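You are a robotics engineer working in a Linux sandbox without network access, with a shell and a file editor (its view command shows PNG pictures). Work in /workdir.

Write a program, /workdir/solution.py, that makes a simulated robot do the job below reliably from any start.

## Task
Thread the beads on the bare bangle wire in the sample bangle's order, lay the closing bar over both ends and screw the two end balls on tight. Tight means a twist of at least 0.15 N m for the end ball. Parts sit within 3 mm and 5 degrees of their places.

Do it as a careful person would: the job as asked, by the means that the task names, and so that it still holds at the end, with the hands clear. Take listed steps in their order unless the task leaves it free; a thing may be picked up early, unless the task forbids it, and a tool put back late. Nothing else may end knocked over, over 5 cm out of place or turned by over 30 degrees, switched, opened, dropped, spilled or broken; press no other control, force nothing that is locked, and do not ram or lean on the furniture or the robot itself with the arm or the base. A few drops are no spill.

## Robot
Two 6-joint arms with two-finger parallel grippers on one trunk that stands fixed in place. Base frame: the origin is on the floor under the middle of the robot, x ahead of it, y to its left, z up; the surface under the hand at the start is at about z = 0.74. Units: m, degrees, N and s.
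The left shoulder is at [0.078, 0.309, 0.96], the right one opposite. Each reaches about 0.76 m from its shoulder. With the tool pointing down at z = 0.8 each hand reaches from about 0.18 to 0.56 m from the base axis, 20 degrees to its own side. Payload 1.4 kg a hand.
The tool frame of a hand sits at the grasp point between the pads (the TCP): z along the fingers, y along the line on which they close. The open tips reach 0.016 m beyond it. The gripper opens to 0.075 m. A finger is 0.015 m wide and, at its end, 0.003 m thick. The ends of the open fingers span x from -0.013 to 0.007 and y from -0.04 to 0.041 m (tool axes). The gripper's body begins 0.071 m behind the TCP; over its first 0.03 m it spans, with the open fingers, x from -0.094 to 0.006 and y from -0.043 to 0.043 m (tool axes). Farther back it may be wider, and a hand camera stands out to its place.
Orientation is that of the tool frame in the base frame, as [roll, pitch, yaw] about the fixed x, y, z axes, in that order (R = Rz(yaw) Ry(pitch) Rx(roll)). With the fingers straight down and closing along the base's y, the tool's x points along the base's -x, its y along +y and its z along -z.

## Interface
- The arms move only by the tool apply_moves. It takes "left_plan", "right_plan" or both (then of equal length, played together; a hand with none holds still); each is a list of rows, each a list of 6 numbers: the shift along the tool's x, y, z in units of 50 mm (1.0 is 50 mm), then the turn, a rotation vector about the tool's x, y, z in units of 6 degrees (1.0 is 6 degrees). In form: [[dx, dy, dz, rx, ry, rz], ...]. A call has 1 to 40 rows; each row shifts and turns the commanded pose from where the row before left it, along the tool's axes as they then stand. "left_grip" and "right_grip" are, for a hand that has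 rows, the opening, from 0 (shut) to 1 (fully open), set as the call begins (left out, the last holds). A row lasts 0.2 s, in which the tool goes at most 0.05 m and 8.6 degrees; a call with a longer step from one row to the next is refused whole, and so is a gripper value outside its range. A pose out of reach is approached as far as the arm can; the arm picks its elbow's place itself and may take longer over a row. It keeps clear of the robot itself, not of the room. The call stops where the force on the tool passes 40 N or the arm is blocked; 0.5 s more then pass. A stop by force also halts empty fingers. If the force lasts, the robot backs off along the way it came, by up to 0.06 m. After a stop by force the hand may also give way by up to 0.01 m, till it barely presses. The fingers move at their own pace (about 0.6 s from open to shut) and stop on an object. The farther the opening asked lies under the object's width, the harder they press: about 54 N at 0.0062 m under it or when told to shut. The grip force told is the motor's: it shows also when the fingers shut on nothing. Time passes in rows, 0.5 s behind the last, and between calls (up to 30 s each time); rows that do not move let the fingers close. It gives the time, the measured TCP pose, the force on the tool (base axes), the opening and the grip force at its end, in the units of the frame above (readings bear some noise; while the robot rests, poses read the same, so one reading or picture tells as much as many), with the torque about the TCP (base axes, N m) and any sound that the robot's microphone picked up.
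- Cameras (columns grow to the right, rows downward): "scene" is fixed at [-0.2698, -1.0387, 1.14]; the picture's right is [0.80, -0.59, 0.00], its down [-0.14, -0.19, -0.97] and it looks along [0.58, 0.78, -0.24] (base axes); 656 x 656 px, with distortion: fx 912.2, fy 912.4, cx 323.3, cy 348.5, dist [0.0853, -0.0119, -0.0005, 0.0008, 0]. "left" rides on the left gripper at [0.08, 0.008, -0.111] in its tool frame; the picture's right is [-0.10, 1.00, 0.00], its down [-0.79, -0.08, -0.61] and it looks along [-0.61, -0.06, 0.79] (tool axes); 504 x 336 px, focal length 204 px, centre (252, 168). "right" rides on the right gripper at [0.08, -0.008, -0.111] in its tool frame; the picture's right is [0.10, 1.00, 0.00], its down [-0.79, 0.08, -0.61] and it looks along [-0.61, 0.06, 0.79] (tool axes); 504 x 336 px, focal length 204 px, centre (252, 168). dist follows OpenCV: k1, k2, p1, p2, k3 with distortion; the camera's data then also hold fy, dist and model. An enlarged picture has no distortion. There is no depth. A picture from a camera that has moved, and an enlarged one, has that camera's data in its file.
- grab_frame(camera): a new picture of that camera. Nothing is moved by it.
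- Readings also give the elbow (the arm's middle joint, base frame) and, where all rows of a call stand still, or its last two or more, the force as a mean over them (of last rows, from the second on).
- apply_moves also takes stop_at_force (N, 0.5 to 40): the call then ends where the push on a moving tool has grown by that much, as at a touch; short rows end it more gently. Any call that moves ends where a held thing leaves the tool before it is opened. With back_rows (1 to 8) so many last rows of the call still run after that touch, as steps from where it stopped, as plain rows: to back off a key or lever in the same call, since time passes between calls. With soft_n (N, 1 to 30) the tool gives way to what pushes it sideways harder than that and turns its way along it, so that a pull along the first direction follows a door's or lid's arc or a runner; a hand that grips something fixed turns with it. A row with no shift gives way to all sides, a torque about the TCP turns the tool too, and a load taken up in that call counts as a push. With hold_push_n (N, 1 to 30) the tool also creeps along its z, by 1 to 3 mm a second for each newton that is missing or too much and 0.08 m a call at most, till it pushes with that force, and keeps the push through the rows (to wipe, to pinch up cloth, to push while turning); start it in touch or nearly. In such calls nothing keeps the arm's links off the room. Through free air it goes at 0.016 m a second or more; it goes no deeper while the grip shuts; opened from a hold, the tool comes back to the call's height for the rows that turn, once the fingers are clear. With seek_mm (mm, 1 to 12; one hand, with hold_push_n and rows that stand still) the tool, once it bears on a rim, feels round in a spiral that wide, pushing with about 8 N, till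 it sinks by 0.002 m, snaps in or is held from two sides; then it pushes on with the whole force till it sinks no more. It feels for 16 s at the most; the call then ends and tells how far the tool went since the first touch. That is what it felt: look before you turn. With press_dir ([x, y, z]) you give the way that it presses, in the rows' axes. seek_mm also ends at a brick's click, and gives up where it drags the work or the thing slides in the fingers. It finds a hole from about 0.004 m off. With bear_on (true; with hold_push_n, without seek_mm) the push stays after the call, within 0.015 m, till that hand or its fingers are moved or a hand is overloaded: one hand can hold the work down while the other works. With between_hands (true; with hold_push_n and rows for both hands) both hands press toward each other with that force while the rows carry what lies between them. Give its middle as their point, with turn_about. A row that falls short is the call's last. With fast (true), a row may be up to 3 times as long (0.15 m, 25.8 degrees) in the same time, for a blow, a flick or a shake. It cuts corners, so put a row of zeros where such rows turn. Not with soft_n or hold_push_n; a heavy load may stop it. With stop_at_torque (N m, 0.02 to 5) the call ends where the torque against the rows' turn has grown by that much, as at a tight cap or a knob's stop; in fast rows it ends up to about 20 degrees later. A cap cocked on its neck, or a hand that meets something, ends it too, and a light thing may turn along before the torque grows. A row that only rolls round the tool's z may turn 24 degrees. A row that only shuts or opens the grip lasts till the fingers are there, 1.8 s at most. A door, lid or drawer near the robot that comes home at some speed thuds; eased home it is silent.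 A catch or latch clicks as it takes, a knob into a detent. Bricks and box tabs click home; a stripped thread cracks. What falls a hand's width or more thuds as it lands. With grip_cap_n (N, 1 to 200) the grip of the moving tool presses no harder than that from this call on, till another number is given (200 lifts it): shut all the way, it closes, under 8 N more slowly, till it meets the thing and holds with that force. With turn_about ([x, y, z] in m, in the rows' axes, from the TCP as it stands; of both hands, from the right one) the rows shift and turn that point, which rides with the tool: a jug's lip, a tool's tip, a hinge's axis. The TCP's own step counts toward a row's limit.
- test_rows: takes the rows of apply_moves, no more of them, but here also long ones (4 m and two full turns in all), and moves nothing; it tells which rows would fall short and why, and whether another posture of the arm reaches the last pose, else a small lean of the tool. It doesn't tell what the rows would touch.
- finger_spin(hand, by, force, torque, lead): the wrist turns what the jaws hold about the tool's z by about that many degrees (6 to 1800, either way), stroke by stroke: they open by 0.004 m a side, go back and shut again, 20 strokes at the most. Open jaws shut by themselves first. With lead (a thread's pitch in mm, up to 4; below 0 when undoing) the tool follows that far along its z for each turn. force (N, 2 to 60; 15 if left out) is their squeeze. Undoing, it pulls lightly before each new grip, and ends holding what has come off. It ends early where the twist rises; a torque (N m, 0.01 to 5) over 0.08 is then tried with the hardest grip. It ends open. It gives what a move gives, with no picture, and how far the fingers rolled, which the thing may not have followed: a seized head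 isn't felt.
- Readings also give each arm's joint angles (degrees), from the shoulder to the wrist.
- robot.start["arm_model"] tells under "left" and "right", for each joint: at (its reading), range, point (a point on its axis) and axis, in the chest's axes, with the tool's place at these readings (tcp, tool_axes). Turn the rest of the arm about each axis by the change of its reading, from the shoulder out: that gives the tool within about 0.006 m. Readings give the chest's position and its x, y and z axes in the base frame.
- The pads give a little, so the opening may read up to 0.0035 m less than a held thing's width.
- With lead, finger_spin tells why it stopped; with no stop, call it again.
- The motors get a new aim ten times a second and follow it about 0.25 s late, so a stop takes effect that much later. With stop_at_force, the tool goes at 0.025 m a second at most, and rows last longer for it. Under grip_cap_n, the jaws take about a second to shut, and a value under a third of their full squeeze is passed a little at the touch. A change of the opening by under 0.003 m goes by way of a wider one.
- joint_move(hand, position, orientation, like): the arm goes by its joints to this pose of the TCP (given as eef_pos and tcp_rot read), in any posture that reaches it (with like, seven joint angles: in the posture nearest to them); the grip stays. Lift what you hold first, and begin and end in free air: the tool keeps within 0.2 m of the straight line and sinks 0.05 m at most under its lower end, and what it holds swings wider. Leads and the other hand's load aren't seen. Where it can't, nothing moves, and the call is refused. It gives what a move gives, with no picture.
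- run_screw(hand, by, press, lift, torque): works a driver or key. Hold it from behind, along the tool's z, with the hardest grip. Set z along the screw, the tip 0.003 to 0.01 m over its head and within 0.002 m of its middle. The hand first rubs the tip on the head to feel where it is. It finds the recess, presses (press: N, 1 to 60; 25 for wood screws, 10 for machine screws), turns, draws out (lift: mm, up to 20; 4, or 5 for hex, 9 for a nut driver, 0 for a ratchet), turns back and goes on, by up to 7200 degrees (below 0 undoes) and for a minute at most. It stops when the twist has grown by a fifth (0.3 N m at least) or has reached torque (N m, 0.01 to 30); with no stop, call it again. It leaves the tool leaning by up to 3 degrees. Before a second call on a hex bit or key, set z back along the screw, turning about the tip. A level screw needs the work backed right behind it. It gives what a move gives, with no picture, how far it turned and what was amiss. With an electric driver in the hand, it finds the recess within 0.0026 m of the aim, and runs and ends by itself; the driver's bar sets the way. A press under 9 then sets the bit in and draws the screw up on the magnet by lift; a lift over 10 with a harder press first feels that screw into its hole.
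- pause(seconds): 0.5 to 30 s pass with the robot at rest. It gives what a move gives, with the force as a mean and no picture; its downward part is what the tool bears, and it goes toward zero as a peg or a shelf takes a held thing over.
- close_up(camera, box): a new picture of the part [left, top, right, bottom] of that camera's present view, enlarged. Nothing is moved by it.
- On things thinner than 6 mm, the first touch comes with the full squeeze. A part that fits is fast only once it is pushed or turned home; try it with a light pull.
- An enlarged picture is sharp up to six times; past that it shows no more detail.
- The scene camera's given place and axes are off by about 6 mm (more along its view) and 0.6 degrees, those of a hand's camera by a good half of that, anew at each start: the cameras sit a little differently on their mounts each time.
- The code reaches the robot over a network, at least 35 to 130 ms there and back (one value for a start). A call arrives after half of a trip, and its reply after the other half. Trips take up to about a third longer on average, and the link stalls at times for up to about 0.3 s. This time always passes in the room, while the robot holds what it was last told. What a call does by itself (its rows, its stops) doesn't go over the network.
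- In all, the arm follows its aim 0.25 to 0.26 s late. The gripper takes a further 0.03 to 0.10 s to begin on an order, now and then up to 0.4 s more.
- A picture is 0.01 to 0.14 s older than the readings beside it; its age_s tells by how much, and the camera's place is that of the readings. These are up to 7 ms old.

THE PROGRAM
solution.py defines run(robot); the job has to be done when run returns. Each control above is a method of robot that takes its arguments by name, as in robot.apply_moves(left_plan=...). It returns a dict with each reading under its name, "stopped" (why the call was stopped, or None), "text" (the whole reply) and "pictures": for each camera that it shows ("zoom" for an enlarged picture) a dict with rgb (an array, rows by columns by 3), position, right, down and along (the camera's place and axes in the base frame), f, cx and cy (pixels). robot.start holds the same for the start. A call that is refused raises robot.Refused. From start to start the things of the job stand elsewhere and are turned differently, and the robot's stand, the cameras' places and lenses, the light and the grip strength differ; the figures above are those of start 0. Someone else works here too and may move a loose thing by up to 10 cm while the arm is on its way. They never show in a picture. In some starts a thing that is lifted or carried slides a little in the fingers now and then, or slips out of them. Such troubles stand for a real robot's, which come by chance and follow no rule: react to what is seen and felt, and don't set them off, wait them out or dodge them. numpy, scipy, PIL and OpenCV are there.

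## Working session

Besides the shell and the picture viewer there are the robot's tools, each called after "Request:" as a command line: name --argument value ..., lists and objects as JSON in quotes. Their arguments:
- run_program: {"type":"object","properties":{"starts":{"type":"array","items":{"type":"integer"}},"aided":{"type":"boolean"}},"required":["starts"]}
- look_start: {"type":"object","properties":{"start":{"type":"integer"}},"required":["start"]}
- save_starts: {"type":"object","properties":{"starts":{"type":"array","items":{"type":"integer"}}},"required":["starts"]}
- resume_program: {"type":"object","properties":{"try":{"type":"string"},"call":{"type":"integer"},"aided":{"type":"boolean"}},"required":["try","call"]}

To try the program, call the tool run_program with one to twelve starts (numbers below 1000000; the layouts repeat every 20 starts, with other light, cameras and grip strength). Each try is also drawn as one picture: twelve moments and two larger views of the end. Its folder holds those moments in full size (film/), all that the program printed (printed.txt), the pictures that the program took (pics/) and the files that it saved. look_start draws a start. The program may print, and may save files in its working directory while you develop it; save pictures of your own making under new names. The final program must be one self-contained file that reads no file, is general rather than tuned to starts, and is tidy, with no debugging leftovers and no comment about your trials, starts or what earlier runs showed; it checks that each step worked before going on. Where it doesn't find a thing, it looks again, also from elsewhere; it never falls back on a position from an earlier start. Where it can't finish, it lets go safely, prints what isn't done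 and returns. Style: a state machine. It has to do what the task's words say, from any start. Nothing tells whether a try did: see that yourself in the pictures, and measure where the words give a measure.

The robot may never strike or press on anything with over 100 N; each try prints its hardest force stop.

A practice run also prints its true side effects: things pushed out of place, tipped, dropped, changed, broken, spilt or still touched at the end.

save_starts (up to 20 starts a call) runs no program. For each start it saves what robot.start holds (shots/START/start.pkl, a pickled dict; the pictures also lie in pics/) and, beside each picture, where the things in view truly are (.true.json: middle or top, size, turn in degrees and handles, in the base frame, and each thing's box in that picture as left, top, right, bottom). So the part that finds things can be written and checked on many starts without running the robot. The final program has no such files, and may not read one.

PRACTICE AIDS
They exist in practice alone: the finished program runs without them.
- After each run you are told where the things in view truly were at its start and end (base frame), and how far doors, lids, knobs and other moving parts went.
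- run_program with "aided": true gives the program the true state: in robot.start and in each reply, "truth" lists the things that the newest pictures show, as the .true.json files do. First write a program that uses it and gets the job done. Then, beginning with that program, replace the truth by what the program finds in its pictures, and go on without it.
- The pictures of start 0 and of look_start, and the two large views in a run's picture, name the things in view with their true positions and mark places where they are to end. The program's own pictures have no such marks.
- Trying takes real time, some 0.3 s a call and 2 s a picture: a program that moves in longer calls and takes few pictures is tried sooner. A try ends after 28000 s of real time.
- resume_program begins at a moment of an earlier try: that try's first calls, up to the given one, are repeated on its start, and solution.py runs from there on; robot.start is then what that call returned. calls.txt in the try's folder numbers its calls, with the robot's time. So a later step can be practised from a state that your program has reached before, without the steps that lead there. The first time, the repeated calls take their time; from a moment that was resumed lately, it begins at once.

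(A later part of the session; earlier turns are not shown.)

```bash
cd /workdir && cat src/00_base.py src/10_kin.py src/20_view.py src/30_round.py
```

```text
"""Make a bangle like the sample: thread the beads, lay the closing bar, screw on the end balls."""
import itertools
from dataclasses import dataclass, field

import cv2
import numpy as np
from scipy.optimize import least_squares
from scipy.spatial.transform import Rotation

# Sizes of the parts and of the work place (m).
TABLE_Z = 0.74
BOARD_HEIGHT = 0.007
RADIUS = 0.008
BEAD_HEIGHT = 0.012
BALL_HEIGHT = 0.015
WIRE_RADIUS = 0.002
WIRE_SPAN = 0.072
WIRE_TOP_Z = TABLE_Z + 0.127
BAR_SIZE = np.array([0.092, 0.016, 0.005])
BAR_REST_Z = TABLE_Z + 0.0185
CLEAR_Z = TABLE_Z + 0.215
UP = np.array([0.0, 0.0, 1.0])


class Trouble(Exception):
    """A step did not work out."""


# ---------------------------------------------------------------- geometry

def unit(v):
    v = np.asarray(v, float)
    return v / np.linalg.norm(v, axis=-1, keepdims=True)


def norm(v):
    return np.linalg.norm(v, axis=-1)


def turn(vector):
    return Rotation.from_rotvec(vector).as_matrix()


def turn_vector(matrix):
    return Rotation.from_matrix(matrix).as_rotvec()


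def pose(rotation, position):
    out = np.eye(4)
    out[:3, :3], out[:3, 3] = rotation, position
    return out


def upright(yaw, position, tilt=0.0):
    """A frame with this heading, whose z leans that way by the tilt (degrees)."""
    return pose(Rotation.from_euler('ZY', [yaw, tilt], degrees=True).as_matrix(), position)


def shifted(frame, shift):
    return pose(frame[:3, :3], frame[:3, 3] + shift)


def place(frame, points):
    """Points given in a frame, in the axes that the frame is given in."""
    return np.asarray(points) @ frame[:3, :3].T + frame[:3, 3]


def local(frame, points):
    return (np.asarray(points) - frame[:3, 3]) @ frame[:3, :3]


def tool_rotation(yaw, pitch, roll=0.0):
    """Fingers straight down, then swung out by pitch toward the heading yaw (degrees)."""
    return Rotation.from_euler('ZYZ', [yaw, 180 - pitch, roll], degrees=True).as_matrix()


def pose_with(rotation, tool_point, position):
    """The tool pose that puts a point of the tool at a position."""
    return pose(rotation, np.asarray(position) - rotation @ tool_point)


def heading(v):
    return float(np.degrees(np.arctan2(v[1], v[0])))


def level(degrees):
    a = np.radians(degrees)
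    return np.stack([np.cos(a), np.sin(a), np.zeros_like(a)], -1)


def wrap(degrees, period=360.0):
    return (degrees + period / 2) % period - period / 2


def circle(n):
    return level(np.arange(n) * 360.0 / n)[:, :2]
# ---------------------------------------------------------------- arms

JOINTS = [0, 1, 3, 4, 5, 6]
HAND_MASS_POINT = np.array([-0.0445, 0.0, -0.12])
CAMERA_POINT = np.array([0.087, 0.0, -0.12])


class Chain:
    """Kinematics of one arm, and how the true hand and camera lie off the readings.

    errors: joint offsets (6), sag of the three pitch joints (3), shift of the arm's foot (3),
    turn (3) and shift (3) of the camera on its mount.
    """
    USUAL_ERRORS = np.r_[np.zeros(6), np.radians([0.5, 0.5, 2.0]), np.zeros(9)]
    ERROR_SCALE = np.r_[np.radians([0.5, 0.6, 0.6, 3, 3, 3]), np.radians([0.7, 1, 2]), 0.015, 0.008, 0.01,
                        np.radians([0.3] * 3), 0.004, 0.004, 0.008]

    def __init__(self, start, side):
        model, chest = start['arm_model'][side], np.array(start['chest position'])
        self.side = side
        self.zero = np.radians(model['at'])[JOINTS]
        self.limits = np.radians(model['range'])[JOINTS]
        self.points = np.array(model['point'])[JOINTS] + chest
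        self.axes = unit(np.array(model['axis'])[JOINTS])
        self.tool = pose(Rotation.from_matrix(np.transpose(model['tool_axes'])).as_matrix(), model['tcp'] + chest)
        self.foot = self.points[0]
        self.given_mount = np.linalg.inv(self.read_pose(start)) @ camera_pose(start['pictures'][side])
        self.errors = self.USUAL_ERRORS.copy()
        self.table_tone = np.zeros(3)

    def read_pose(self, reading):
        rotation = Rotation.from_euler('xyz', reading[self.side + '_tcp_rot'], degrees=True)
        return pose(rotation.as_matrix(), reading[self.side + '_eef_pos'])

    def read_joints(self, reading):
        seed = np.radians(reading[self.side + '_joint angles'])[JOINTS]
        return self.invert(self.read_pose(reading), seed, self.nominal, self.limits + [-0.05, 0.05])[0]

    def links(self, q):
        """The tool pose, and each joint's axis and a point on it."""
        frame, axes, points = np.eye(4), np.empty((6, 3)), np.empty((6, 3))
        for i, rotation in enumerate(turn(self.axes * (q - self.zero)[:, None])):
            axes[i], points[i] = frame[:3, :3] @ self.axes[i], place(frame, self.points[i])
            frame = frame @ pose(rotation, self.points[i] - rotation @ self.points[i])
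        return frame @ self.tool, axes, points

    def nominal(self, q):
        return self.links(q)[0]

    def jacobian(self, q, tool_point=(0.0, 0.0, 0.0)):
        tool, axes, points = self.links(q)
        return np.vstack([np.cross(axes, place(tool, tool_point) - points).T, axes.T])

    def true(self, q):
        bent = q + self.errors[:6]
        bent[1:4] -= self.errors[6:9] * (self.jacobian(q, HAND_MASS_POINT)[2, 1:4] + [0.35, 0.25, 0.05])
        tool = self.nominal(bent)
        return shifted(tool, self.offset(tool[:3, 3]))

    def offset(self, point):
        """The shift of the whole arm, and that the hand travels a little less far than it is read to."""
        return self.errors[9:12] - [0.007, 0.014, 0] * (point - [0.4, self.foot[1] / 2, 0])

    @property
    def mount(self):
        return self.given_mount @ pose(turn(self.errors[12:15]), self.errors[15:18])

    def bearing(self, point):
        return heading(point - self.foot)

    def solve(self, goal, seed, spare=0.004):
        """Joint angles for a true tool pose. The elbow keeps some reach to spare, as a straight arm is unsteady."""
        upper, lower = np.diff(self.points[1:4], axis=0)
        spare += max(self.offset(goal[:3, 3]) @ level(self.bearing(goal[:3, 3])), 0)
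        limits = self.limits + [0.03, -0.03]
        limits[2, 0] = (self.zero[2] - np.arccos(unit(upper) @ unit(lower))
                        + 2 * np.arccos(1 - spare / (norm(upper) + norm(lower))))
        return self.invert(goal, seed, self.true, limits)

    def reaches(self, goal, spare=0.01):
        """Whether the arm gets to a pose, with the camera clear of the robot's trunk."""
        q, miss = self.solve(goal, self.zero, spare)
        camera = place(self.nominal(q), CAMERA_POINT)
        over_trunk = camera[2] > 0.92 and norm((camera - self.foot)[:2]) > 0.115
        return miss < 3e-4 and (camera[0] > 0.205 or abs(camera[1]) > 0.48 or over_trunk)

    def invert(self, goal, q, forward, limits):
        """Joint angles for a tool pose, and by how much they miss it."""
        weights = np.array([1, 1, 1, 0.2, 0.2, 0.2])
        for _ in range(25):
            now = forward(q)
            miss = weights * np.r_[goal[:3, 3] - now[:3, 3], turn_vector(goal[:3, :3] @ now[:3, :3].T)]
            jac = weights[:, None] * self.jacobian(q)
            for _ in range(2):
                step = np.linalg.solve(jac.T @ jac + 2e-5 * np.eye(6), jac.T @ miss)
                jac[:, np.clip(q + step, *limits.T) == q] = 0
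            if np.abs(step).max() < 1e-5:
                break
            q = np.clip(q + step * min(1.0, 0.4 / np.abs(step).max()), *limits.T)
        return q, norm(miss)


def finger_corners(opening, side):
    """The corners of one finger (tool axes)."""
    outline = [(0.007, 0.016, 0.003), (-0.006, 0.016, 0.003), (-0.075, -0.06, 0.0055), (0.007, -0.06, 0.0055)]
    return np.array([[x, side * (opening / 2 + t), z] for x, z, thick in outline for t in (0, thick)])
# ---------------------------------------------------------------- pictures

OPPONENT_COLOURS = np.float32([[1 / 3, 1 / 3, 1 / 3], [0.8, -0.8, 0], [-0.4, -0.4, 0.8]])
TONE_AXES = OPPONENT_COLOURS * np.float32([[1], [2.5], [2.5]])
TONE_FLOOR = 12


def camera_pose(picture):
    axes = np.transpose([picture['right'], picture['down'], picture['along']])
    return pose(Rotation.from_matrix(axes).as_matrix(), picture['position'])


class View:
    """A picture with its pinhole camera."""

    def __init__(self, rgb, focal, centre, frame):
        self.rgb, self.focal, self.centre, self.frame = rgb, focal, np.asarray(centre, float), frame

    @property
    def eye(self):
        return self.frame[:3, 3]

    @property
    def matrix(self):
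        return np.array([[self.focal, 0, self.centre[0]], [0, self.focal, self.centre[1]], [0, 0, 1]])

    def project(self, points):
        p = local(self.frame, points)
        return self.centre + self.focal * p[..., :2] / np.maximum(p[..., 2:], 1e-4)

    def ray(self, pixels):
        xy = (np.asarray(pixels, float) - self.centre) / self.focal
        return unit(np.concatenate([xy, np.ones_like(xy[..., :1])], -1)) @ self.frame[:3, :3].T

    def on_level(self, pixels, z):
        return meet_level(self.eye, self.ray(pixels), z)

    def pixels(self, step=1):
        rows, columns = self.rgb.shape[:2]
        return np.stack(np.meshgrid(np.arange(0.0, columns, step), np.arange(0.0, rows, step)), -1)

    def shows(self, points, margin=0.0):
        pixels = self.project(points)
        return np.all((pixels >= margin) & (pixels <= np.array(self.rgb.shape[1::-1]) - 1 - margin), -1)

    def covered(self, bodies, margin):
        """The mask of convex bodies, each given by its corners, with a margin in pixels."""
        mask = np.zeros(self.rgb.shape[:2], np.uint8)
        for corners in bodies:
            hull = cv2.convexHull(np.clip(self.project(corners), -2e4, 2e4).astype(np.int32))
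            cv2.polylines(cv2.fillConvexPoly(mask, hull, 1), [hull], True, 1, 2 * margin)
        return mask

    def facing(self, point, pixel_size, half):
        """The part round a point, as an upright camera aimed at it would see it: balls are circles there."""
        along = unit(point - self.eye)
        right = unit(np.cross(along, UP + [1e-3, 0, 0]))
        frame = pose(np.transpose([right, np.cross(along, right), along]), self.eye)
        out = View(None, norm(point - self.eye) / pixel_size, [half, half], frame)
        shrink = self.focal / out.focal
        source = cv2.GaussianBlur(self.rgb, (0, 0), 0.45 * shrink) if shrink > 1.3 else self.rgb
        warp = self.matrix @ self.frame[:3, :3].T @ frame[:3, :3] @ np.linalg.inv(out.matrix)
        out.rgb = cv2.warpPerspective(source, warp, (2 * half + 1,) * 2, borderMode=cv2.BORDER_REPLICATE,
                                      flags=cv2.INTER_CUBIC | cv2.WARP_INVERSE_MAP)
        return out


class HandView(View):
    """A picture of a hand's camera, which keeps the joint angles it was taken at."""

    def __init__(self, picture, chain, joints):
        super().__init__(picture['rgb'], picture['f'], [picture['cx'] - 0.5, picture['cy'] - 0.5], None)
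        self.chain, self.joints = chain, joints
        self.put(chain.true(joints))

    def put(self, tool):
        self.tool, self.frame = tool, tool @ self.chain.mount

    @property
    def table_tone(self):
        return self.chain.table_tone


def meet_level(eye, rays, z):
    return eye + rays * (z - eye[..., 2:]) / np.minimum(rays[..., 2:], -1e-3)


def sample(image, pixels):
    pixels = np.asarray(pixels, np.float32)
    shape = pixels.shape[:-1] + image.shape[2:]
    if not pixels.size:
        return np.zeros(shape, image.dtype)
    flat = pixels.reshape(-1, pixels.shape[-2], 2)
    return cv2.remap(image, flat[..., 0], flat[..., 1], cv2.INTER_LINEAR, borderMode=cv2.BORDER_REPLICATE).reshape(shape)


def tones(rgb, blur=0.7):
    """Lightness, redness and blueness on a log scale, where exposure and colour cast are mere offsets."""
    return cv2.transform(np.log(cv2.GaussianBlur(rgb.astype(np.float32), (0, 0), blur) + TONE_FLOOR), TONE_AXES)


def rgb_of(tone):
    return np.exp(np.linalg.solve(TONE_AXES, tone)) - TONE_FLOOR
# ---------------------------------------------------------------- beads and balls in pictures

# Redness and blueness of each kind of round part against the table's.
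PALETTE = {'white': (-0.06, 0.19), 'teal': (-1.84, 1.09), 'pink': (1.12, 0.24), 'yellow': (0.27, -2.13),
           'purple': (0.64, 1.44), 'red': (2.31, -0.69), 'orange': (1.31, -1.86), 'blue': (-1.12, 2.04),
           'ball': (0.28, -1.32)}


@dataclass(eq=False)
class Sighting:
    """A round thing in one picture."""
    view: View
    ray: np.ndarray
    distance: float
    roundness: float
    kind: str
    free: float

    def at(self, z=TABLE_Z + RADIUS):
        return meet_level(self.view.eye, self.view.frame[:3, :3] @ self.ray, z)


def colour_of(tone):
    """The palette's name for a tone that is given against the table's, or None."""
    misses = {name: norm(tone[1:] - np.array(hue)) / (0.13 + 0.3 * norm(hue)) for name, hue in PALETTE.items()}
    name = min(misses, key=misses.get)
    return name if misses[name] < 1 else None


def kind_of(tone, table_tone):
    """The kind of round part with a tone that is given against the table's. Gold is paler than yellow."""
    name = colour_of(tone)
    if name in ('yellow', 'ball'):
        _, green, blue = rgb_of(tone + table_tone) / rgb_of(table_tone)
        return 'ball' if blue > green * (0.27 + 0.15 * green) else 'yellow'
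    return None if name == 'white' and tone[0] < -0.8 else name


def is_stand(tone):
    return (tone[..., 1] < -0.8) & (np.abs(tone[..., 2] - 0.6) < 0.7)


def is_ground(tone):
    """Whether tones, given against the table's, are those of the table, a beading board or the stand's foot."""
    return (np.abs(tone[..., 1]) < 0.25) & (np.abs(tone[..., 2]) < 0.62) & (tone[..., 0] > -1.25) | is_stand(tone)


def round_spots(view, floor=0.12):
    """Places on the table where a bead-sized disc stands out from all that is round it."""
    middle = view.on_level(np.array(view.rgb.shape[1::-1]) / 2, TABLE_Z)
    size = RADIUS * view.focal / norm(middle - view.eye)
    step = max(2, int(size / 6))
    pixels = view.pixels(step)
    points = view.on_level(pixels, TABLE_Z + RADIUS)
    rays = unit(points - view.eye)
    across = unit(np.cross(rays, view.frame[:3, 1]))
    a, b = (view.project(points + RADIUS * e) - pixels for e in (across, np.cross(rays, across)))
    image = tones(view.rgb, max(0.8, size / 12))
    steps = [norm(sample(image, pixels + 0.7 * (a * c + b * s)) - sample(image, pixels + 1.25 * (a * c + b * s)))
             for c, s in circle(20)]
    score = np.sort(steps, 0)[2:9].mean(0)
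    score[(points[..., 0] < 0.13) | (points[..., 0] > 0.92) | (np.abs(points[..., 1]) > 0.75)] = 0
    peaks = (score > floor) & (score == cv2.dilate(score, np.ones((7, 7), np.uint8)))
    return sorted(zip(score[peaks], points[peaks]), key=lambda spot: -spot[0])


def fit_round(view, point):
    """Fit the outline of the bead-sized ball that lies about at a point."""
    radius = 32.0
    patch = view.facing(point, RADIUS / radius, 60)
    image = tones(patch.rgb, max(1.0, 0.5 * patch.focal / view.focal))
    spokes = circle(72)
    centre = patch.centre.copy()
    design = np.c_[spokes, np.ones(len(spokes))]
    for reach in (9, 4):
        radii = radius + np.arange(-reach, reach + 0.1, 0.5)
        along = centre + spokes[:, None] * radii[:, None]
        best = norm(sample(image, along + spokes[:, None]) - sample(image, along - spokes[:, None])).argmax(1)
        edge, found = centre + spokes * radii[best, None], (best > 0) & (best < len(radii) - 1)
        for scale in (4, 2, 1.5, 1, 1, 1):
            miss = norm(edge - centre) - radius
            weight = found / (1 + (miss / scale) ** 2) + 1e-6
            step = np.linalg.lstsq(design * weight[:, None], miss * weight, rcond=None)[0]
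            centre, radius = centre + step[:2], radius + step[2]
    inside = np.median(image[norm(patch.pixels() - np.clip(centre, 30, 90)) < 26], 0) - view.table_tone
    ring = sample(image, centre + 46 * spokes) - view.table_tone
    return Sighting(view, patch.ray(centre) @ view.frame[:3, :3], RADIUS * patch.focal / max(radius, 1.0),
                    np.mean(found & (np.abs(miss) < 2)), kind_of(inside, view.table_tone), np.mean(is_ground(ring)))


def sight_round_parts(view):
    """The beads and balls that a picture shows on the table."""
    out = []
    for contrast, point in round_spots(view):
        size = RADIUS * view.focal / local(view.frame, point)[2]
        if size < 4.2 or not view.shows(point, 1.2 * size) or any(norm(s.at() - point) < 0.01 for s in out):
            continue
        seen = fit_round(view, point)
        if (seen.kind and seen.roundness > 0.42 and seen.free > 0.6 and (seen.kind == 'white' or contrast > 0.5)
                and 0.8 < seen.distance / norm(point - view.eye) < 1.35):
            out.append(seen)
    return out
```

```bash
cd /workdir && cat src/35_shape.py src/47_parts.py src/50_arm.py
```

```text
# ---------------------------------------------------------------- exact shapes in close pictures

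@dataclass(eq=False)
class Shape:
    """Points on the edges of a body, each with its direction and the normals of the two faces that meet there.

    Edges that are not solid must be missing in a picture: they mark where a rod has ended.
    """
    points: np.ndarray
    tangents: np.ndarray
    normals: np.ndarray
    sharp: np.ndarray
    solid: np.ndarray

    @classmethod
    def of(cls, edges, missing=()):
        columns = [np.broadcast_arrays(*edge, i < len(edges)) for i, edge in enumerate([*edges, *missing])]
        points, tangents, first, second, sharp, solid = (np.concatenate(c) for c in zip(*columns))
        return cls(points, unit(tangents), np.stack([first, second], 1), sharp[:, 0], solid[:, 0])

    @classmethod
    def joined(cls, pieces, frame, view):
        """What a picture shows of a body made of several shapes, each at its place. Each hides those before it."""
        columns, hidden = [], view.covered([], 1)
        for shape, own in reversed(pieces):
            points, rotation = place(frame @ own, shape.points), own[:3, :3].T
            shown = view.shows(points, 3) & (sample(hidden, view.project(points)) == 0)
            hidden |= view.covered([points[shape.solid]], 1)
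            columns.append([column[shown] for column in (place(own, shape.points), shape.tangents @ rotation,
                                                         shape.normals @ rotation, shape.sharp, shape.solid)])
        return cls(*(np.concatenate(c) for c in zip(*columns)))

    def seen_from(self, eye):
        front = np.einsum('nij,nj->ni', self.normals, eye - self.points) > 0
        return np.where(self.sharp, front.any(1), front[:, 0] != front[:, 1])


def rim(radius, centre, normal):
    """The edge of an upright hole."""
    out = level(np.arange(0, 360, 10))
    return centre + radius * out, np.cross(UP, out), normal, normal, True


def lathe(profile, sharp):
    """The edges of a turned body. The profile gives radius and height in mm, from the bottom up."""
    out = level(np.arange(0, 360, 6))
    before, after = (level(np.arange(0, 360, 6) + half) for half in (-3, 3))
    profile = np.array(profile) / 1000
    runs = np.diff(profile, axis=0)
    edges = []
    for i, ((r, h), (dr, dh)) in enumerate(zip(profile, runs)):
        if i:
            below = runs[i - 1, 1] * out - runs[i - 1, 0] * UP
            edges.append((r * out + h * UP, np.cross(UP, out), below, dh * out - dr * UP, i in sharp))
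        count = round(dh / (0.09 * profile[:, 0].max()))
        for t in (np.arange(count) + 0.5) / max(count, 1):
            edges.append(((r + t * dr) * out + (h + t * dh) * UP, dr * out + dh * UP,
                          dh * before - dr * UP, dh * after - dr * UP, False))
    return edges


def cuboid(size):
    edges = []
    for along, first, second in (np.roll(np.eye(3), k, 0) for k in range(3)):
        steps = np.arange(0.001, size @ along, 0.0015 if size @ along > 0.03 else 0.0007)[:, None] - size @ along / 2
        for a, b in itertools.product((first, -first), (second, -second)):
            edges.append(((a + b) * size / 2 + steps * along, along, a, b, True))
    return edges


BEAD = Shape.of(lathe([(0, -6), (6.17, -6), (7.43, -4), (7.93, -1.7), (7.93, 1.7), (7.43, 4), (6.17, 6), (0, 6)], (1, 6))
                + [rim(0.0035, side * 0.006 * UP, side * UP) for side in (-1, 1)])
BALL = Shape.of(lathe([(0, -7.5), (5.58, -7.5), (7.3, -5.1), (7.95, -2), (7.95, 1.75), (6.8, 5.3), (4.15, 7.5),
                       (0, 7.5)], (1,)) + [rim(0.0028, -0.0075 * UP, -UP)])
BALL_MOUTH = Shape.of([rim(radius, -0.0075 * UP, -UP) for radius in (0.0027, 0.0029, 0.0056)])
BAR_HOLES = np.outer([-0.5, 0.5], [WIRE_SPAN, 0, 0])
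BAR = Shape.of(cuboid(BAR_SIZE) + [rim(0.0032, hole + UP * BAR_SIZE / 2, UP) for hole in BAR_HOLES])
THREAD = [(1.97, -5.9), (1.95, -0.8), (0.7, 0), (0, 0)]
OVER_THE_TIP = lathe([(1.97, 1), (1.97, 6)], ())
WIRE_END = Shape.of(lathe([(1.97, -11)] + THREAD, (1,)), missing=OVER_THE_TIP)
WIRE_STUB = Shape.of(lathe(THREAD, ()), missing=OVER_THE_TIP)
WIRE_PIECE = Shape.of(lathe([(1.97, -1), (1.97, 1)], ()))


@dataclass(eq=False)
class Fit:
    """Where one picture shows a body, and the share of its edges that the picture bears out."""
    frame: np.ndarray
    support: float
    view: View

    @property
    def position(self):
        return self.frame[:3, 3]

    @property
    def axis(self):
        return self.frame[:3, 2]


class Edges:
    """The edges that a picture shows round a point."""

    def __init__(self, view, point, reach, pixel_size=0.0001, in_front=()):
        self.view, self.pixel_size = view, pixel_size
        self.patch = view.facing(point, pixel_size, int(reach / pixel_size))
        self.hidden = self.patch.covered(in_front, int(0.001 / pixel_size))
        blur = max(1.2, 0.7 * self.patch.focal / view.focal)
        light = (self.patch.rgb / np.float32(255)) ** 1.5
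        image = cv2.transform(cv2.GaussianBlur(light, (0, 0), blur), OPPONENT_COLOURS)
        self.faint = 0.018 * (cv2.blur(image[..., 0], (15, 15)) + 0.01)
        self.slopes = [cv2.Sobel(image, -1, *order, scale=1 / 8) for order in ((1, 0), (0, 1))]
        self.maps = None

    def outline(self, shape, frame, solid=True):
        """The visible edge points of a body: in space, in the patch, and their normals in the patch."""
        seen = shape.seen_from(local(frame, self.view.eye)) & (shape.solid == solid)
        points, tangents = place(frame, shape.points[seen]), shape.tangents[seen] @ frame[:3, :3].T
        free = sample(self.hidden, self.patch.project(points)) == 0
        points, tangents = points[free], tangents[free]
        pixels = self.patch.project(points)
        along = unit(self.patch.project(points + 1e-5 * tangents) - pixels + 1e-12)
        return points, pixels, along[:, ::-1] * [1, -1]

    @staticmethod
    def strength(across, along, faint):
        return np.maximum(across - along, 0) / (across + faint)

    def search(self, shape, frame, reach):
        """The body shifted across the line of sight to where its outline matches best, and the match."""
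        if self.maps is None:
            gx, gy = self.slopes
            slopes = [norm(gx * c + gy * s) for c, s in np.float32(circle(24)[:12])]
            strengths = [self.strength(slopes[k], slopes[k - 6], self.faint) for k in range(12)]
            self.maps = [cv2.blur(cv2.dilate(s, None, iterations=2), (3, 3)) for s in strengths]
        span, count = int(reach / self.pixel_size), 1
        score = np.zeros((2 * span + 1,) * 2, np.float32)
        for solid, tally in ((True, np.add), (False, np.subtract)):
            _, pixels, normals = self.outline(shape, frame, solid)
            count += solid * len(pixels)
            bins = np.round(np.arctan2(normals[:, 1], normals[:, 0]) * 12 / np.pi).astype(int) % 12
            for (u, v), k in zip(np.clip(np.round(pixels).astype(int), span, len(self.maps[0]) - span - 1), bins):
                tally(score, self.maps[k][v - span:v + span + 1, u - span:u + span + 1], out=score)
        _, best, _, where = cv2.minMaxLoc(score)
        scale = norm(frame[:3, 3] - self.view.eye) / self.patch.focal
        return shifted(frame, self.patch.frame[:3, :2] @ (np.array(where) - span) * scale), best / count

    def misses(self, shape, frame, reach):
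        """How far, in pixels, the picture's edges lie off the outline, how clear they are, and the derivatives."""
        points, pixels, normals = self.outline(shape, frame)
        if len(points) < 8:
            return np.zeros(1), np.zeros(1), np.zeros((1, 6))
        offsets = np.arange(-reach, reach + 0.1, 0.25)
        gx, gy = (sample(s, pixels[:, None] + normals[:, None] * offsets[:, None]) for s in self.slopes)
        c, s = normals.T[..., None, None]
        across, along = cv2.blur(norm(gx * c + gy * s), (5, 1)), norm(gy * c - gx * s)
        rows, best = np.arange(len(points)), across.argmax(1)
        clear = self.strength(across[rows, best], along[rows, best], sample(self.faint, pixels))
        clear *= (best > 0) & (best < len(offsets) - 1)
        pull = normals @ self.patch.frame[:3, :2].T
        sight = (points - self.view.eye) / local(self.patch.frame, points)[:, 2:]
        pull = pull - np.sum(pull * sight, 1, keepdims=True) * self.patch.frame[:3, 2]
        pull *= self.patch.focal / local(self.patch.frame, points)[:, 2:]
        return offsets[best], clear, np.c_[pull, np.cross(points - frame[:3, 3], pull)]

    def fit(self, shape, frame, depth=0.01, tilt=0.01, spin=0.01):
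        """Move the body till its outline lies on the picture's edges. The rest says how far off it may be."""
        sight, axis, moved = unit(frame[:3, 3] - self.view.eye), frame[:3, 2], np.zeros(6)
        prior = np.diag([1e4] * 3 + [np.radians(tilt) ** -2] * 3)
        prior[:3, :3] += np.outer(sight, sight) / depth ** 2
        prior[3:, 3:] += np.outer(axis, axis) * (np.radians(spin) ** -2 - np.radians(tilt) ** -2)
        for reach, scale in ((7, 4), (6, 3), (4, 2), (3, 1.2), (3, 0.8), (3, 0.8)):
            miss, clear, slope = self.misses(shape, frame, reach)
            weighted = slope.T * clear / (1 + (miss / scale) ** 2)
            step = np.linalg.solve(weighted @ slope + prior, weighted @ miss - prior @ moved)
            frame, moved = pose(turn(step[3:]) @ frame[:3, :3], frame[:3, 3] + step[:3]), moved + step
        return Fit(frame, float(np.mean((clear > 0.25) & (np.abs(miss) < 1.3))), self.view)

    def find(self, shape, frames, reach, keep=1, **leeway):
        """The best fit that comes of several guesses, each of which may be off by the reach."""
        found = sorted((self.search(shape, frame, reach) for frame in frames), key=lambda f: -f[1])
        return max((self.fit(shape, frame, **leeway) for frame, _ in found[:keep]), key=lambda f: f.support)
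# ---------------------------------------------------------------- the parts and the bangle

@dataclass(eq=False)
class Part:
    """A bead (by its colour), a 'ball' or the 'bar'. The z of its frame is what points up on the wire's end."""
    kind: str
    frame: np.ndarray
    tried: list = field(default_factory=list)

    def __str__(self):
        return {'ball': 'end ball', 'bar': 'closing bar'}.get(self.kind, f'{self.kind} bead')

    @property
    def is_bead(self):
        return self.kind not in ('ball', 'bar')

    @property
    def position(self):
        return self.frame[:3, 3]

    @property
    def shape(self):
        return {'ball': BALL, 'bar': BAR}.get(self.kind, BEAD)

    @property
    def height(self):
        return {'ball': BALL_HEIGHT, 'bar': BAR_SIZE[2]}.get(self.kind, BEAD_HEIGHT)

    @property
    def depth(self):
        """How far its middle lies above the ground."""
        if self.kind == 'bar':
            return float(np.clip(self.position[2] - TABLE_Z, self.height / 2 + 0.001, 0.007))
        return self.height / 2 if abs(self.frame[2, 2]) > 0.95 else RADIUS

    @property
    def block(self):
        if self.kind == 'bar':
            return Block(self.position, self.position[2] + self.height / 2, (0.1, 0.034), heading(self.frame[:3, 0]))
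        return Block(self.position, self.position[2] + self.depth, radius=RADIUS)

    def kind_in(self, view):
        """What kind of round part a picture shows on this one's flank."""
        eye = local(self.frame, view.eye)
        flank = view.facing(place(self.frame, 0.9 * RADIUS * unit(eye * [1, 1, 0])), 0.0002, 14)
        return kind_of(np.median(tones(flank.rgb), (0, 1)) - view.table_tone, view.table_tone)

    def fit_lie(self, views):
        """Find how a round part lies: on one of its ends, on its side, or leaning on something."""
        lies = [(0, 0, 0.1)] + [(yaw, 90, 0) for yaw in range(0, 180 if self.is_bead else 360, 15)]
        lies += [(yaw, tilt, 0) for yaw in range(0, 360, 30) for tilt in (30, 60)] if self.is_bead else [(0, 180, 0)]
        found = []
        for view, point in views:
            edges = Edges(view, point, 0.012, 0.00015)
            found.append([])
            for yaw, tilt, favour in lies:
                fit = edges.find(self.shape, [upright(yaw, point, tilt)], 0.0015, tilt=10 if self.is_bead else 1)
                shows_mouth = not self.is_bead and fit.axis @ unit(point - view.eye) > 0.45
                mouth = edges.fit(BALL_MOUTH, fit.frame, depth=1e-4).support if shows_mouth else 0
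                found[-1].append((fit.support + favour * (fit.axis[2] > 0.98) + 2 * max(mouth - 0.4, 0), fit))
        best = np.sum([[score for score, _ in row] for row in found], 0).argmax()
        fit = found[0][best][1]
        tilt = np.degrees(np.arccos(fit.axis[2]))
        tilt -= wrap(tilt, 90) * (abs(wrap(tilt, 90)) < 10)
        self.frame = upright(heading(fit.axis), (fit.position + views[0][1]) / 2, tilt)
        return fit.support


class Bangle:
    """A bangle. Its frame lies midway between the wire's ends, with y toward the left one.

    places holds its parts in these axes, in the order in which they go on; count tells how many are on.
    """

    def __init__(self, frame):
        self.frame, self.count = frame, 0
        self.places = [Part('bead', upright(90 * end, [0, end * y, -drop], lean))
                       for y, drop, lean in BEAD_PLACES for end in (1, -1)]
        self.places.append(Part('bar', upright(90, [0, 0, -0.01])))
        self.places += [Part('ball', upright(0, [0, end * WIRE_SPAN / 2, 0.003])) for end in (1, -1)]

    @property
    def middle(self):
        return self.frame[:3, 3]

    @property
    def yaw(self):
        return heading(self.frame[:3, 0])

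    @property
    def next(self):
        return self.places[self.count]

    @property
    def has_bar(self):
        return self.count > 2 * len(BEAD_PLACES)

    @property
    def end(self):
        """Which end the next part goes on: 1 left, -1 right, 0 both."""
        return np.sign(self.next.position[1])

    @property
    def block(self):
        return Block(self.middle, self.middle[2] + RADIUS, (0, WIRE_SPAN), self.yaw, RADIUS)

    @property
    def corners(self):
        return place(self.frame, [(0, y, z) for y in (-0.04, 0.04) for z in (-CHARM_DROP, 0.005)])

    def tip(self, end):
        return place(self.frame, [0, end * WIRE_SPAN / 2, 0])

    def find(self, view, turns):
        """Find it in a picture, turned by about one of these angles. Returns whether the picture bears that out."""
        bare = WIRE_STUB if self.has_bar else WIRE_END
        pieces = [(p.shape if i < self.count else WIRE_PIECE, p.frame) for i, p in enumerate(self.places)
                  if p.is_bead or i < self.count]
        pieces += [(bare, upright(0, ball.position * [1, 1, 0])) for ball in self.places[self.count:][-2:]]
        edges = Edges(view, self.corners.mean(0), 0.07, 0.00025)
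        frame, sight = self.frame, unit(self.middle - view.eye)
        for angles, step, reach in ((turns, 0.004, 0.01), (range(-3, 4), 0.0015, 0.003)):
            guesses = [upright(heading(frame[:3, 0]) + angle, frame[:3, 3] + k * step * sight)
                       for angle in angles for k in (-1, 0, 1)]
            fit = edges.find(Shape.joined(pieces, frame, view), guesses, reach, keep=2, depth=0.005, tilt=1, spin=5)
            frame = upright(heading(fit.frame[:3, 0]), fit.position)
        note('wire', fit.support, frame[:3, 3] * 1e3, heading(frame[:3, 0]))
        if fit.support > 0.33:
            self.frame = frame
        return self.frame is frame

    def find_end(self, view, reach, in_front):
        """Find the bare end that the next bead goes on. Its distance from the camera follows from the span of both."""
        fits = [Edges(view, tip, 0.0135 + reach, 0.00013, in_front).find(WIRE_END, [upright(0, tip)], reach, depth=1e-4)
                for tip in (self.tip(1), self.tip(-1))]
        note('ends', *[f.support for f in fits], (fits[0].position - self.tip(1)) * 1e3, (fits[1].position - self.tip(-1)) * 1e3)
        rays = np.array([fit.position - view.eye for fit in fits])
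        along, sights = self.frame[:3, 1], unit(rays)
        weights = np.eye(3) + 10 * np.outer(along, along)
        design = np.vstack([weights @ (sights.T * [1, -1]), 0.12 * np.eye(2)])
        fars = np.linalg.lstsq(design, np.r_[weights @ (WIRE_SPAN * along - rays[0] + rays[1]), 0, 0], rcond=None)[0]
        left, right = view.eye + rays + fars[:, None] * sights
        note('fars', fars * 1e3, (left - right - WIRE_SPAN * along) * 1e3)
        found = (fits[0].support * fits[1].support > 0.22 and norm(left - right - WIRE_SPAN * along) < 0.0025
                 and np.abs(fars).max() < reach)
        if found:
            self.frame = shifted(self.frame, (left if self.end > 0 else right) - self.tip(self.end))
        return found

    def part_at(self, index):
        return Part(self.places[index].kind, self.frame @ self.places[index].frame)
# ---------------------------------------------------------------- moving

FULL_OPENING = 0.075
GRIP_POINT = np.array([0.0025, 0.0, 0.0125])


class Arm(Chain):
    """One arm. Its soft joints stop short of their aim, so each is aimed past its goal."""
    SLACK = np.radians([0.29, 0.45, 0.27, 0.32, 0.22, 0.2])
    LEAST_STEP = np.radians([0.06, 0.12, 0.12, 0.12, 0.12, 0.12])
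    PLAY = np.radians(0.12)
    MOST_BIAS = np.radians([0.8, 1.8, 2.6, 2.2, 1.2, 1.2])
    STIFFNESS = np.array([100, 130, 130, 30, 25, 15])

    def __init__(self, robot, side, shared):
        super().__init__(robot.start, side)
        self.robot, self.shared = robot, shared
        self.sign = 1 if side == 'left' else -1
        self.aim = self.read_pose(robot.start)
        self.bias, self.doubt = np.zeros(6), 6.0
        self.picture = robot.start['pictures'][side]
        self.opening = FULL_OPENING
        self._joints = (robot.start, self.read_joints(robot.start))

    @property
    def reading(self):
        return self.shared['reading']

    @property
    def joints(self):
        """The joint angles. The first joint has some play, within which the arm stays where it was."""
        if self._joints[0] is not self.reading:
            q = self.read_joints(self.reading)
            q[0] = np.clip(self._joints[1][0], q[0] - self.PLAY, q[0] + self.PLAY)
            self._joints = (self.reading, q)
        return self._joints[1]

    @property
    def here(self):
        return self.true(self.joints)

    @property
    def width(self):
        return self.reading[self.side + '_width']

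    def send(self, aims, opening=None, step=0.03, swing=7.0, rest=0, **options):
        """Move the commanded pose along straight lines through the aims. Returns whether a torque stopped it."""
        rows, start = [], self.aim
        for end in aims:
            twist, shift = turn_vector(start[:3, :3].T @ end[:3, :3]), end[:3, 3] - start[:3, 3]
            count = int(np.ceil(max(norm(shift) / step, np.degrees(norm(twist)) / swing, 1)))
            for i in range(count):
                axes = start[:3, :3] @ turn(twist * i / count)
                rows.append((np.r_[shift @ axes / 0.05, np.degrees(twist) / 6] / count).tolist())
            start = end
        rows += [[0.0] * 6] * rest
        if opening is not None:
            options[self.side + '_grip'], self.opening = opening / FULL_OPENING, opening
        for first in range(0, len(rows), 40):
            self.shared['reading'] = self.robot.apply_moves(**{self.side + '_plan': rows[first:first + 40]}, **options)
            stopped = self.reading['stopped']
            if stopped:
                self.aim = self.read_pose(self.reading)
                if 'torque' in stopped:
                    return True
                raise Trouble(stopped)
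            if 'out of reach' in self.reading['text']:
                self.stay()
                raise Trouble(f'the {self.side} hand fell short of its aim')
        self.aim = start
        return False

    def stay(self):
        """Make the pose that the arm has got to its commanded one."""
        self.aim, self.doubt = self.read_pose(self.reading), 6.0
        position, orientation, angles = (self.reading[self.side + key] for key in ('_eef_pos', '_tcp_rot', '_joint angles'))
        self.shared['reading'] = self.robot.joint_move(hand=self.side, position=position, orientation=orientation, like=angles)

    def move(self, *goals, free=True, press=0.0, **options):
        """Bring the true tool through the goals. In free air, what it misses the last one by corrects the bias."""
        aims, q = [], self.joints
        first = q
        for goal in goals:
            before, q = q, self.solve(goal, q)[0]
            way = np.clip((q - before) / self.LEAST_STEP, -1, 1)
            strain = -press * self.jacobian(q, GRIP_POINT)[2] / self.STIFFNESS
            aims.append(self.nominal(q + way * self.SLACK + strain - self.bias))
        stopped = self.send(aims, **options)
        self.doubt = min(self.doubt + 0.15 + (np.abs(q - first).max() / 0.15) ** 2, 6.0)
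        if free and not stopped:
            miss = self.joints - q
            if np.abs(miss).max() > np.radians(8):
                self.stay()
                raise Trouble(f'the {self.side} arm is held up')
            self.doubt += 6.0 * (np.abs(miss).max() > np.radians(0.8))
            self.doubt /= 1 + self.doubt
            self.bias = np.clip(self.bias + self.doubt * miss, -self.MOST_BIAS, self.MOST_BIAS)
        return stopped

    def settle(self, goal, within, tries=5):
        """Move to a pose in free air till the tool rests that near it sideways."""
        for _ in range(tries):
            self.move(goal, step=0.006)
            miss = place(self.here, GRIP_POINT) - place(goal, GRIP_POINT)
            if norm(miss * [1, 1, 0.6]) < within:
                break

    def nudge(self, shift, **options):
        return self.move(shifted(self.here, shift), **options)

    def grip(self, opening, **options):
        return self.send([], opening, rest=1, **options)

    def look(self, box):
        picture = self.robot.close_up(camera=self.side, box=[float(b) for b in box])['pictures']['zoom']
        return HandView(picture, self, self.joints)

    def look_at(self, points, margin=0.015):
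        """A picture, as much enlarged as is of use, of some points with a margin round them."""
        view, points = HandView(self.picture, self, self.joints), np.reshape(points, (-1, 3))
        size, pixels = np.array(view.rgb.shape[1::-1]), view.project(points)
        border = margin * view.focal / local(view.frame, points)[:, 2].min()
        half = size * np.clip(((np.ptp(pixels, axis=0) + 2 * border) / size).max(), 1 / 6, 1) / 2
        middle = np.clip((pixels.min(0) + pixels.max(0)) / 2, half, size - half)
        return self.look(np.r_[middle - half, middle + half])
```

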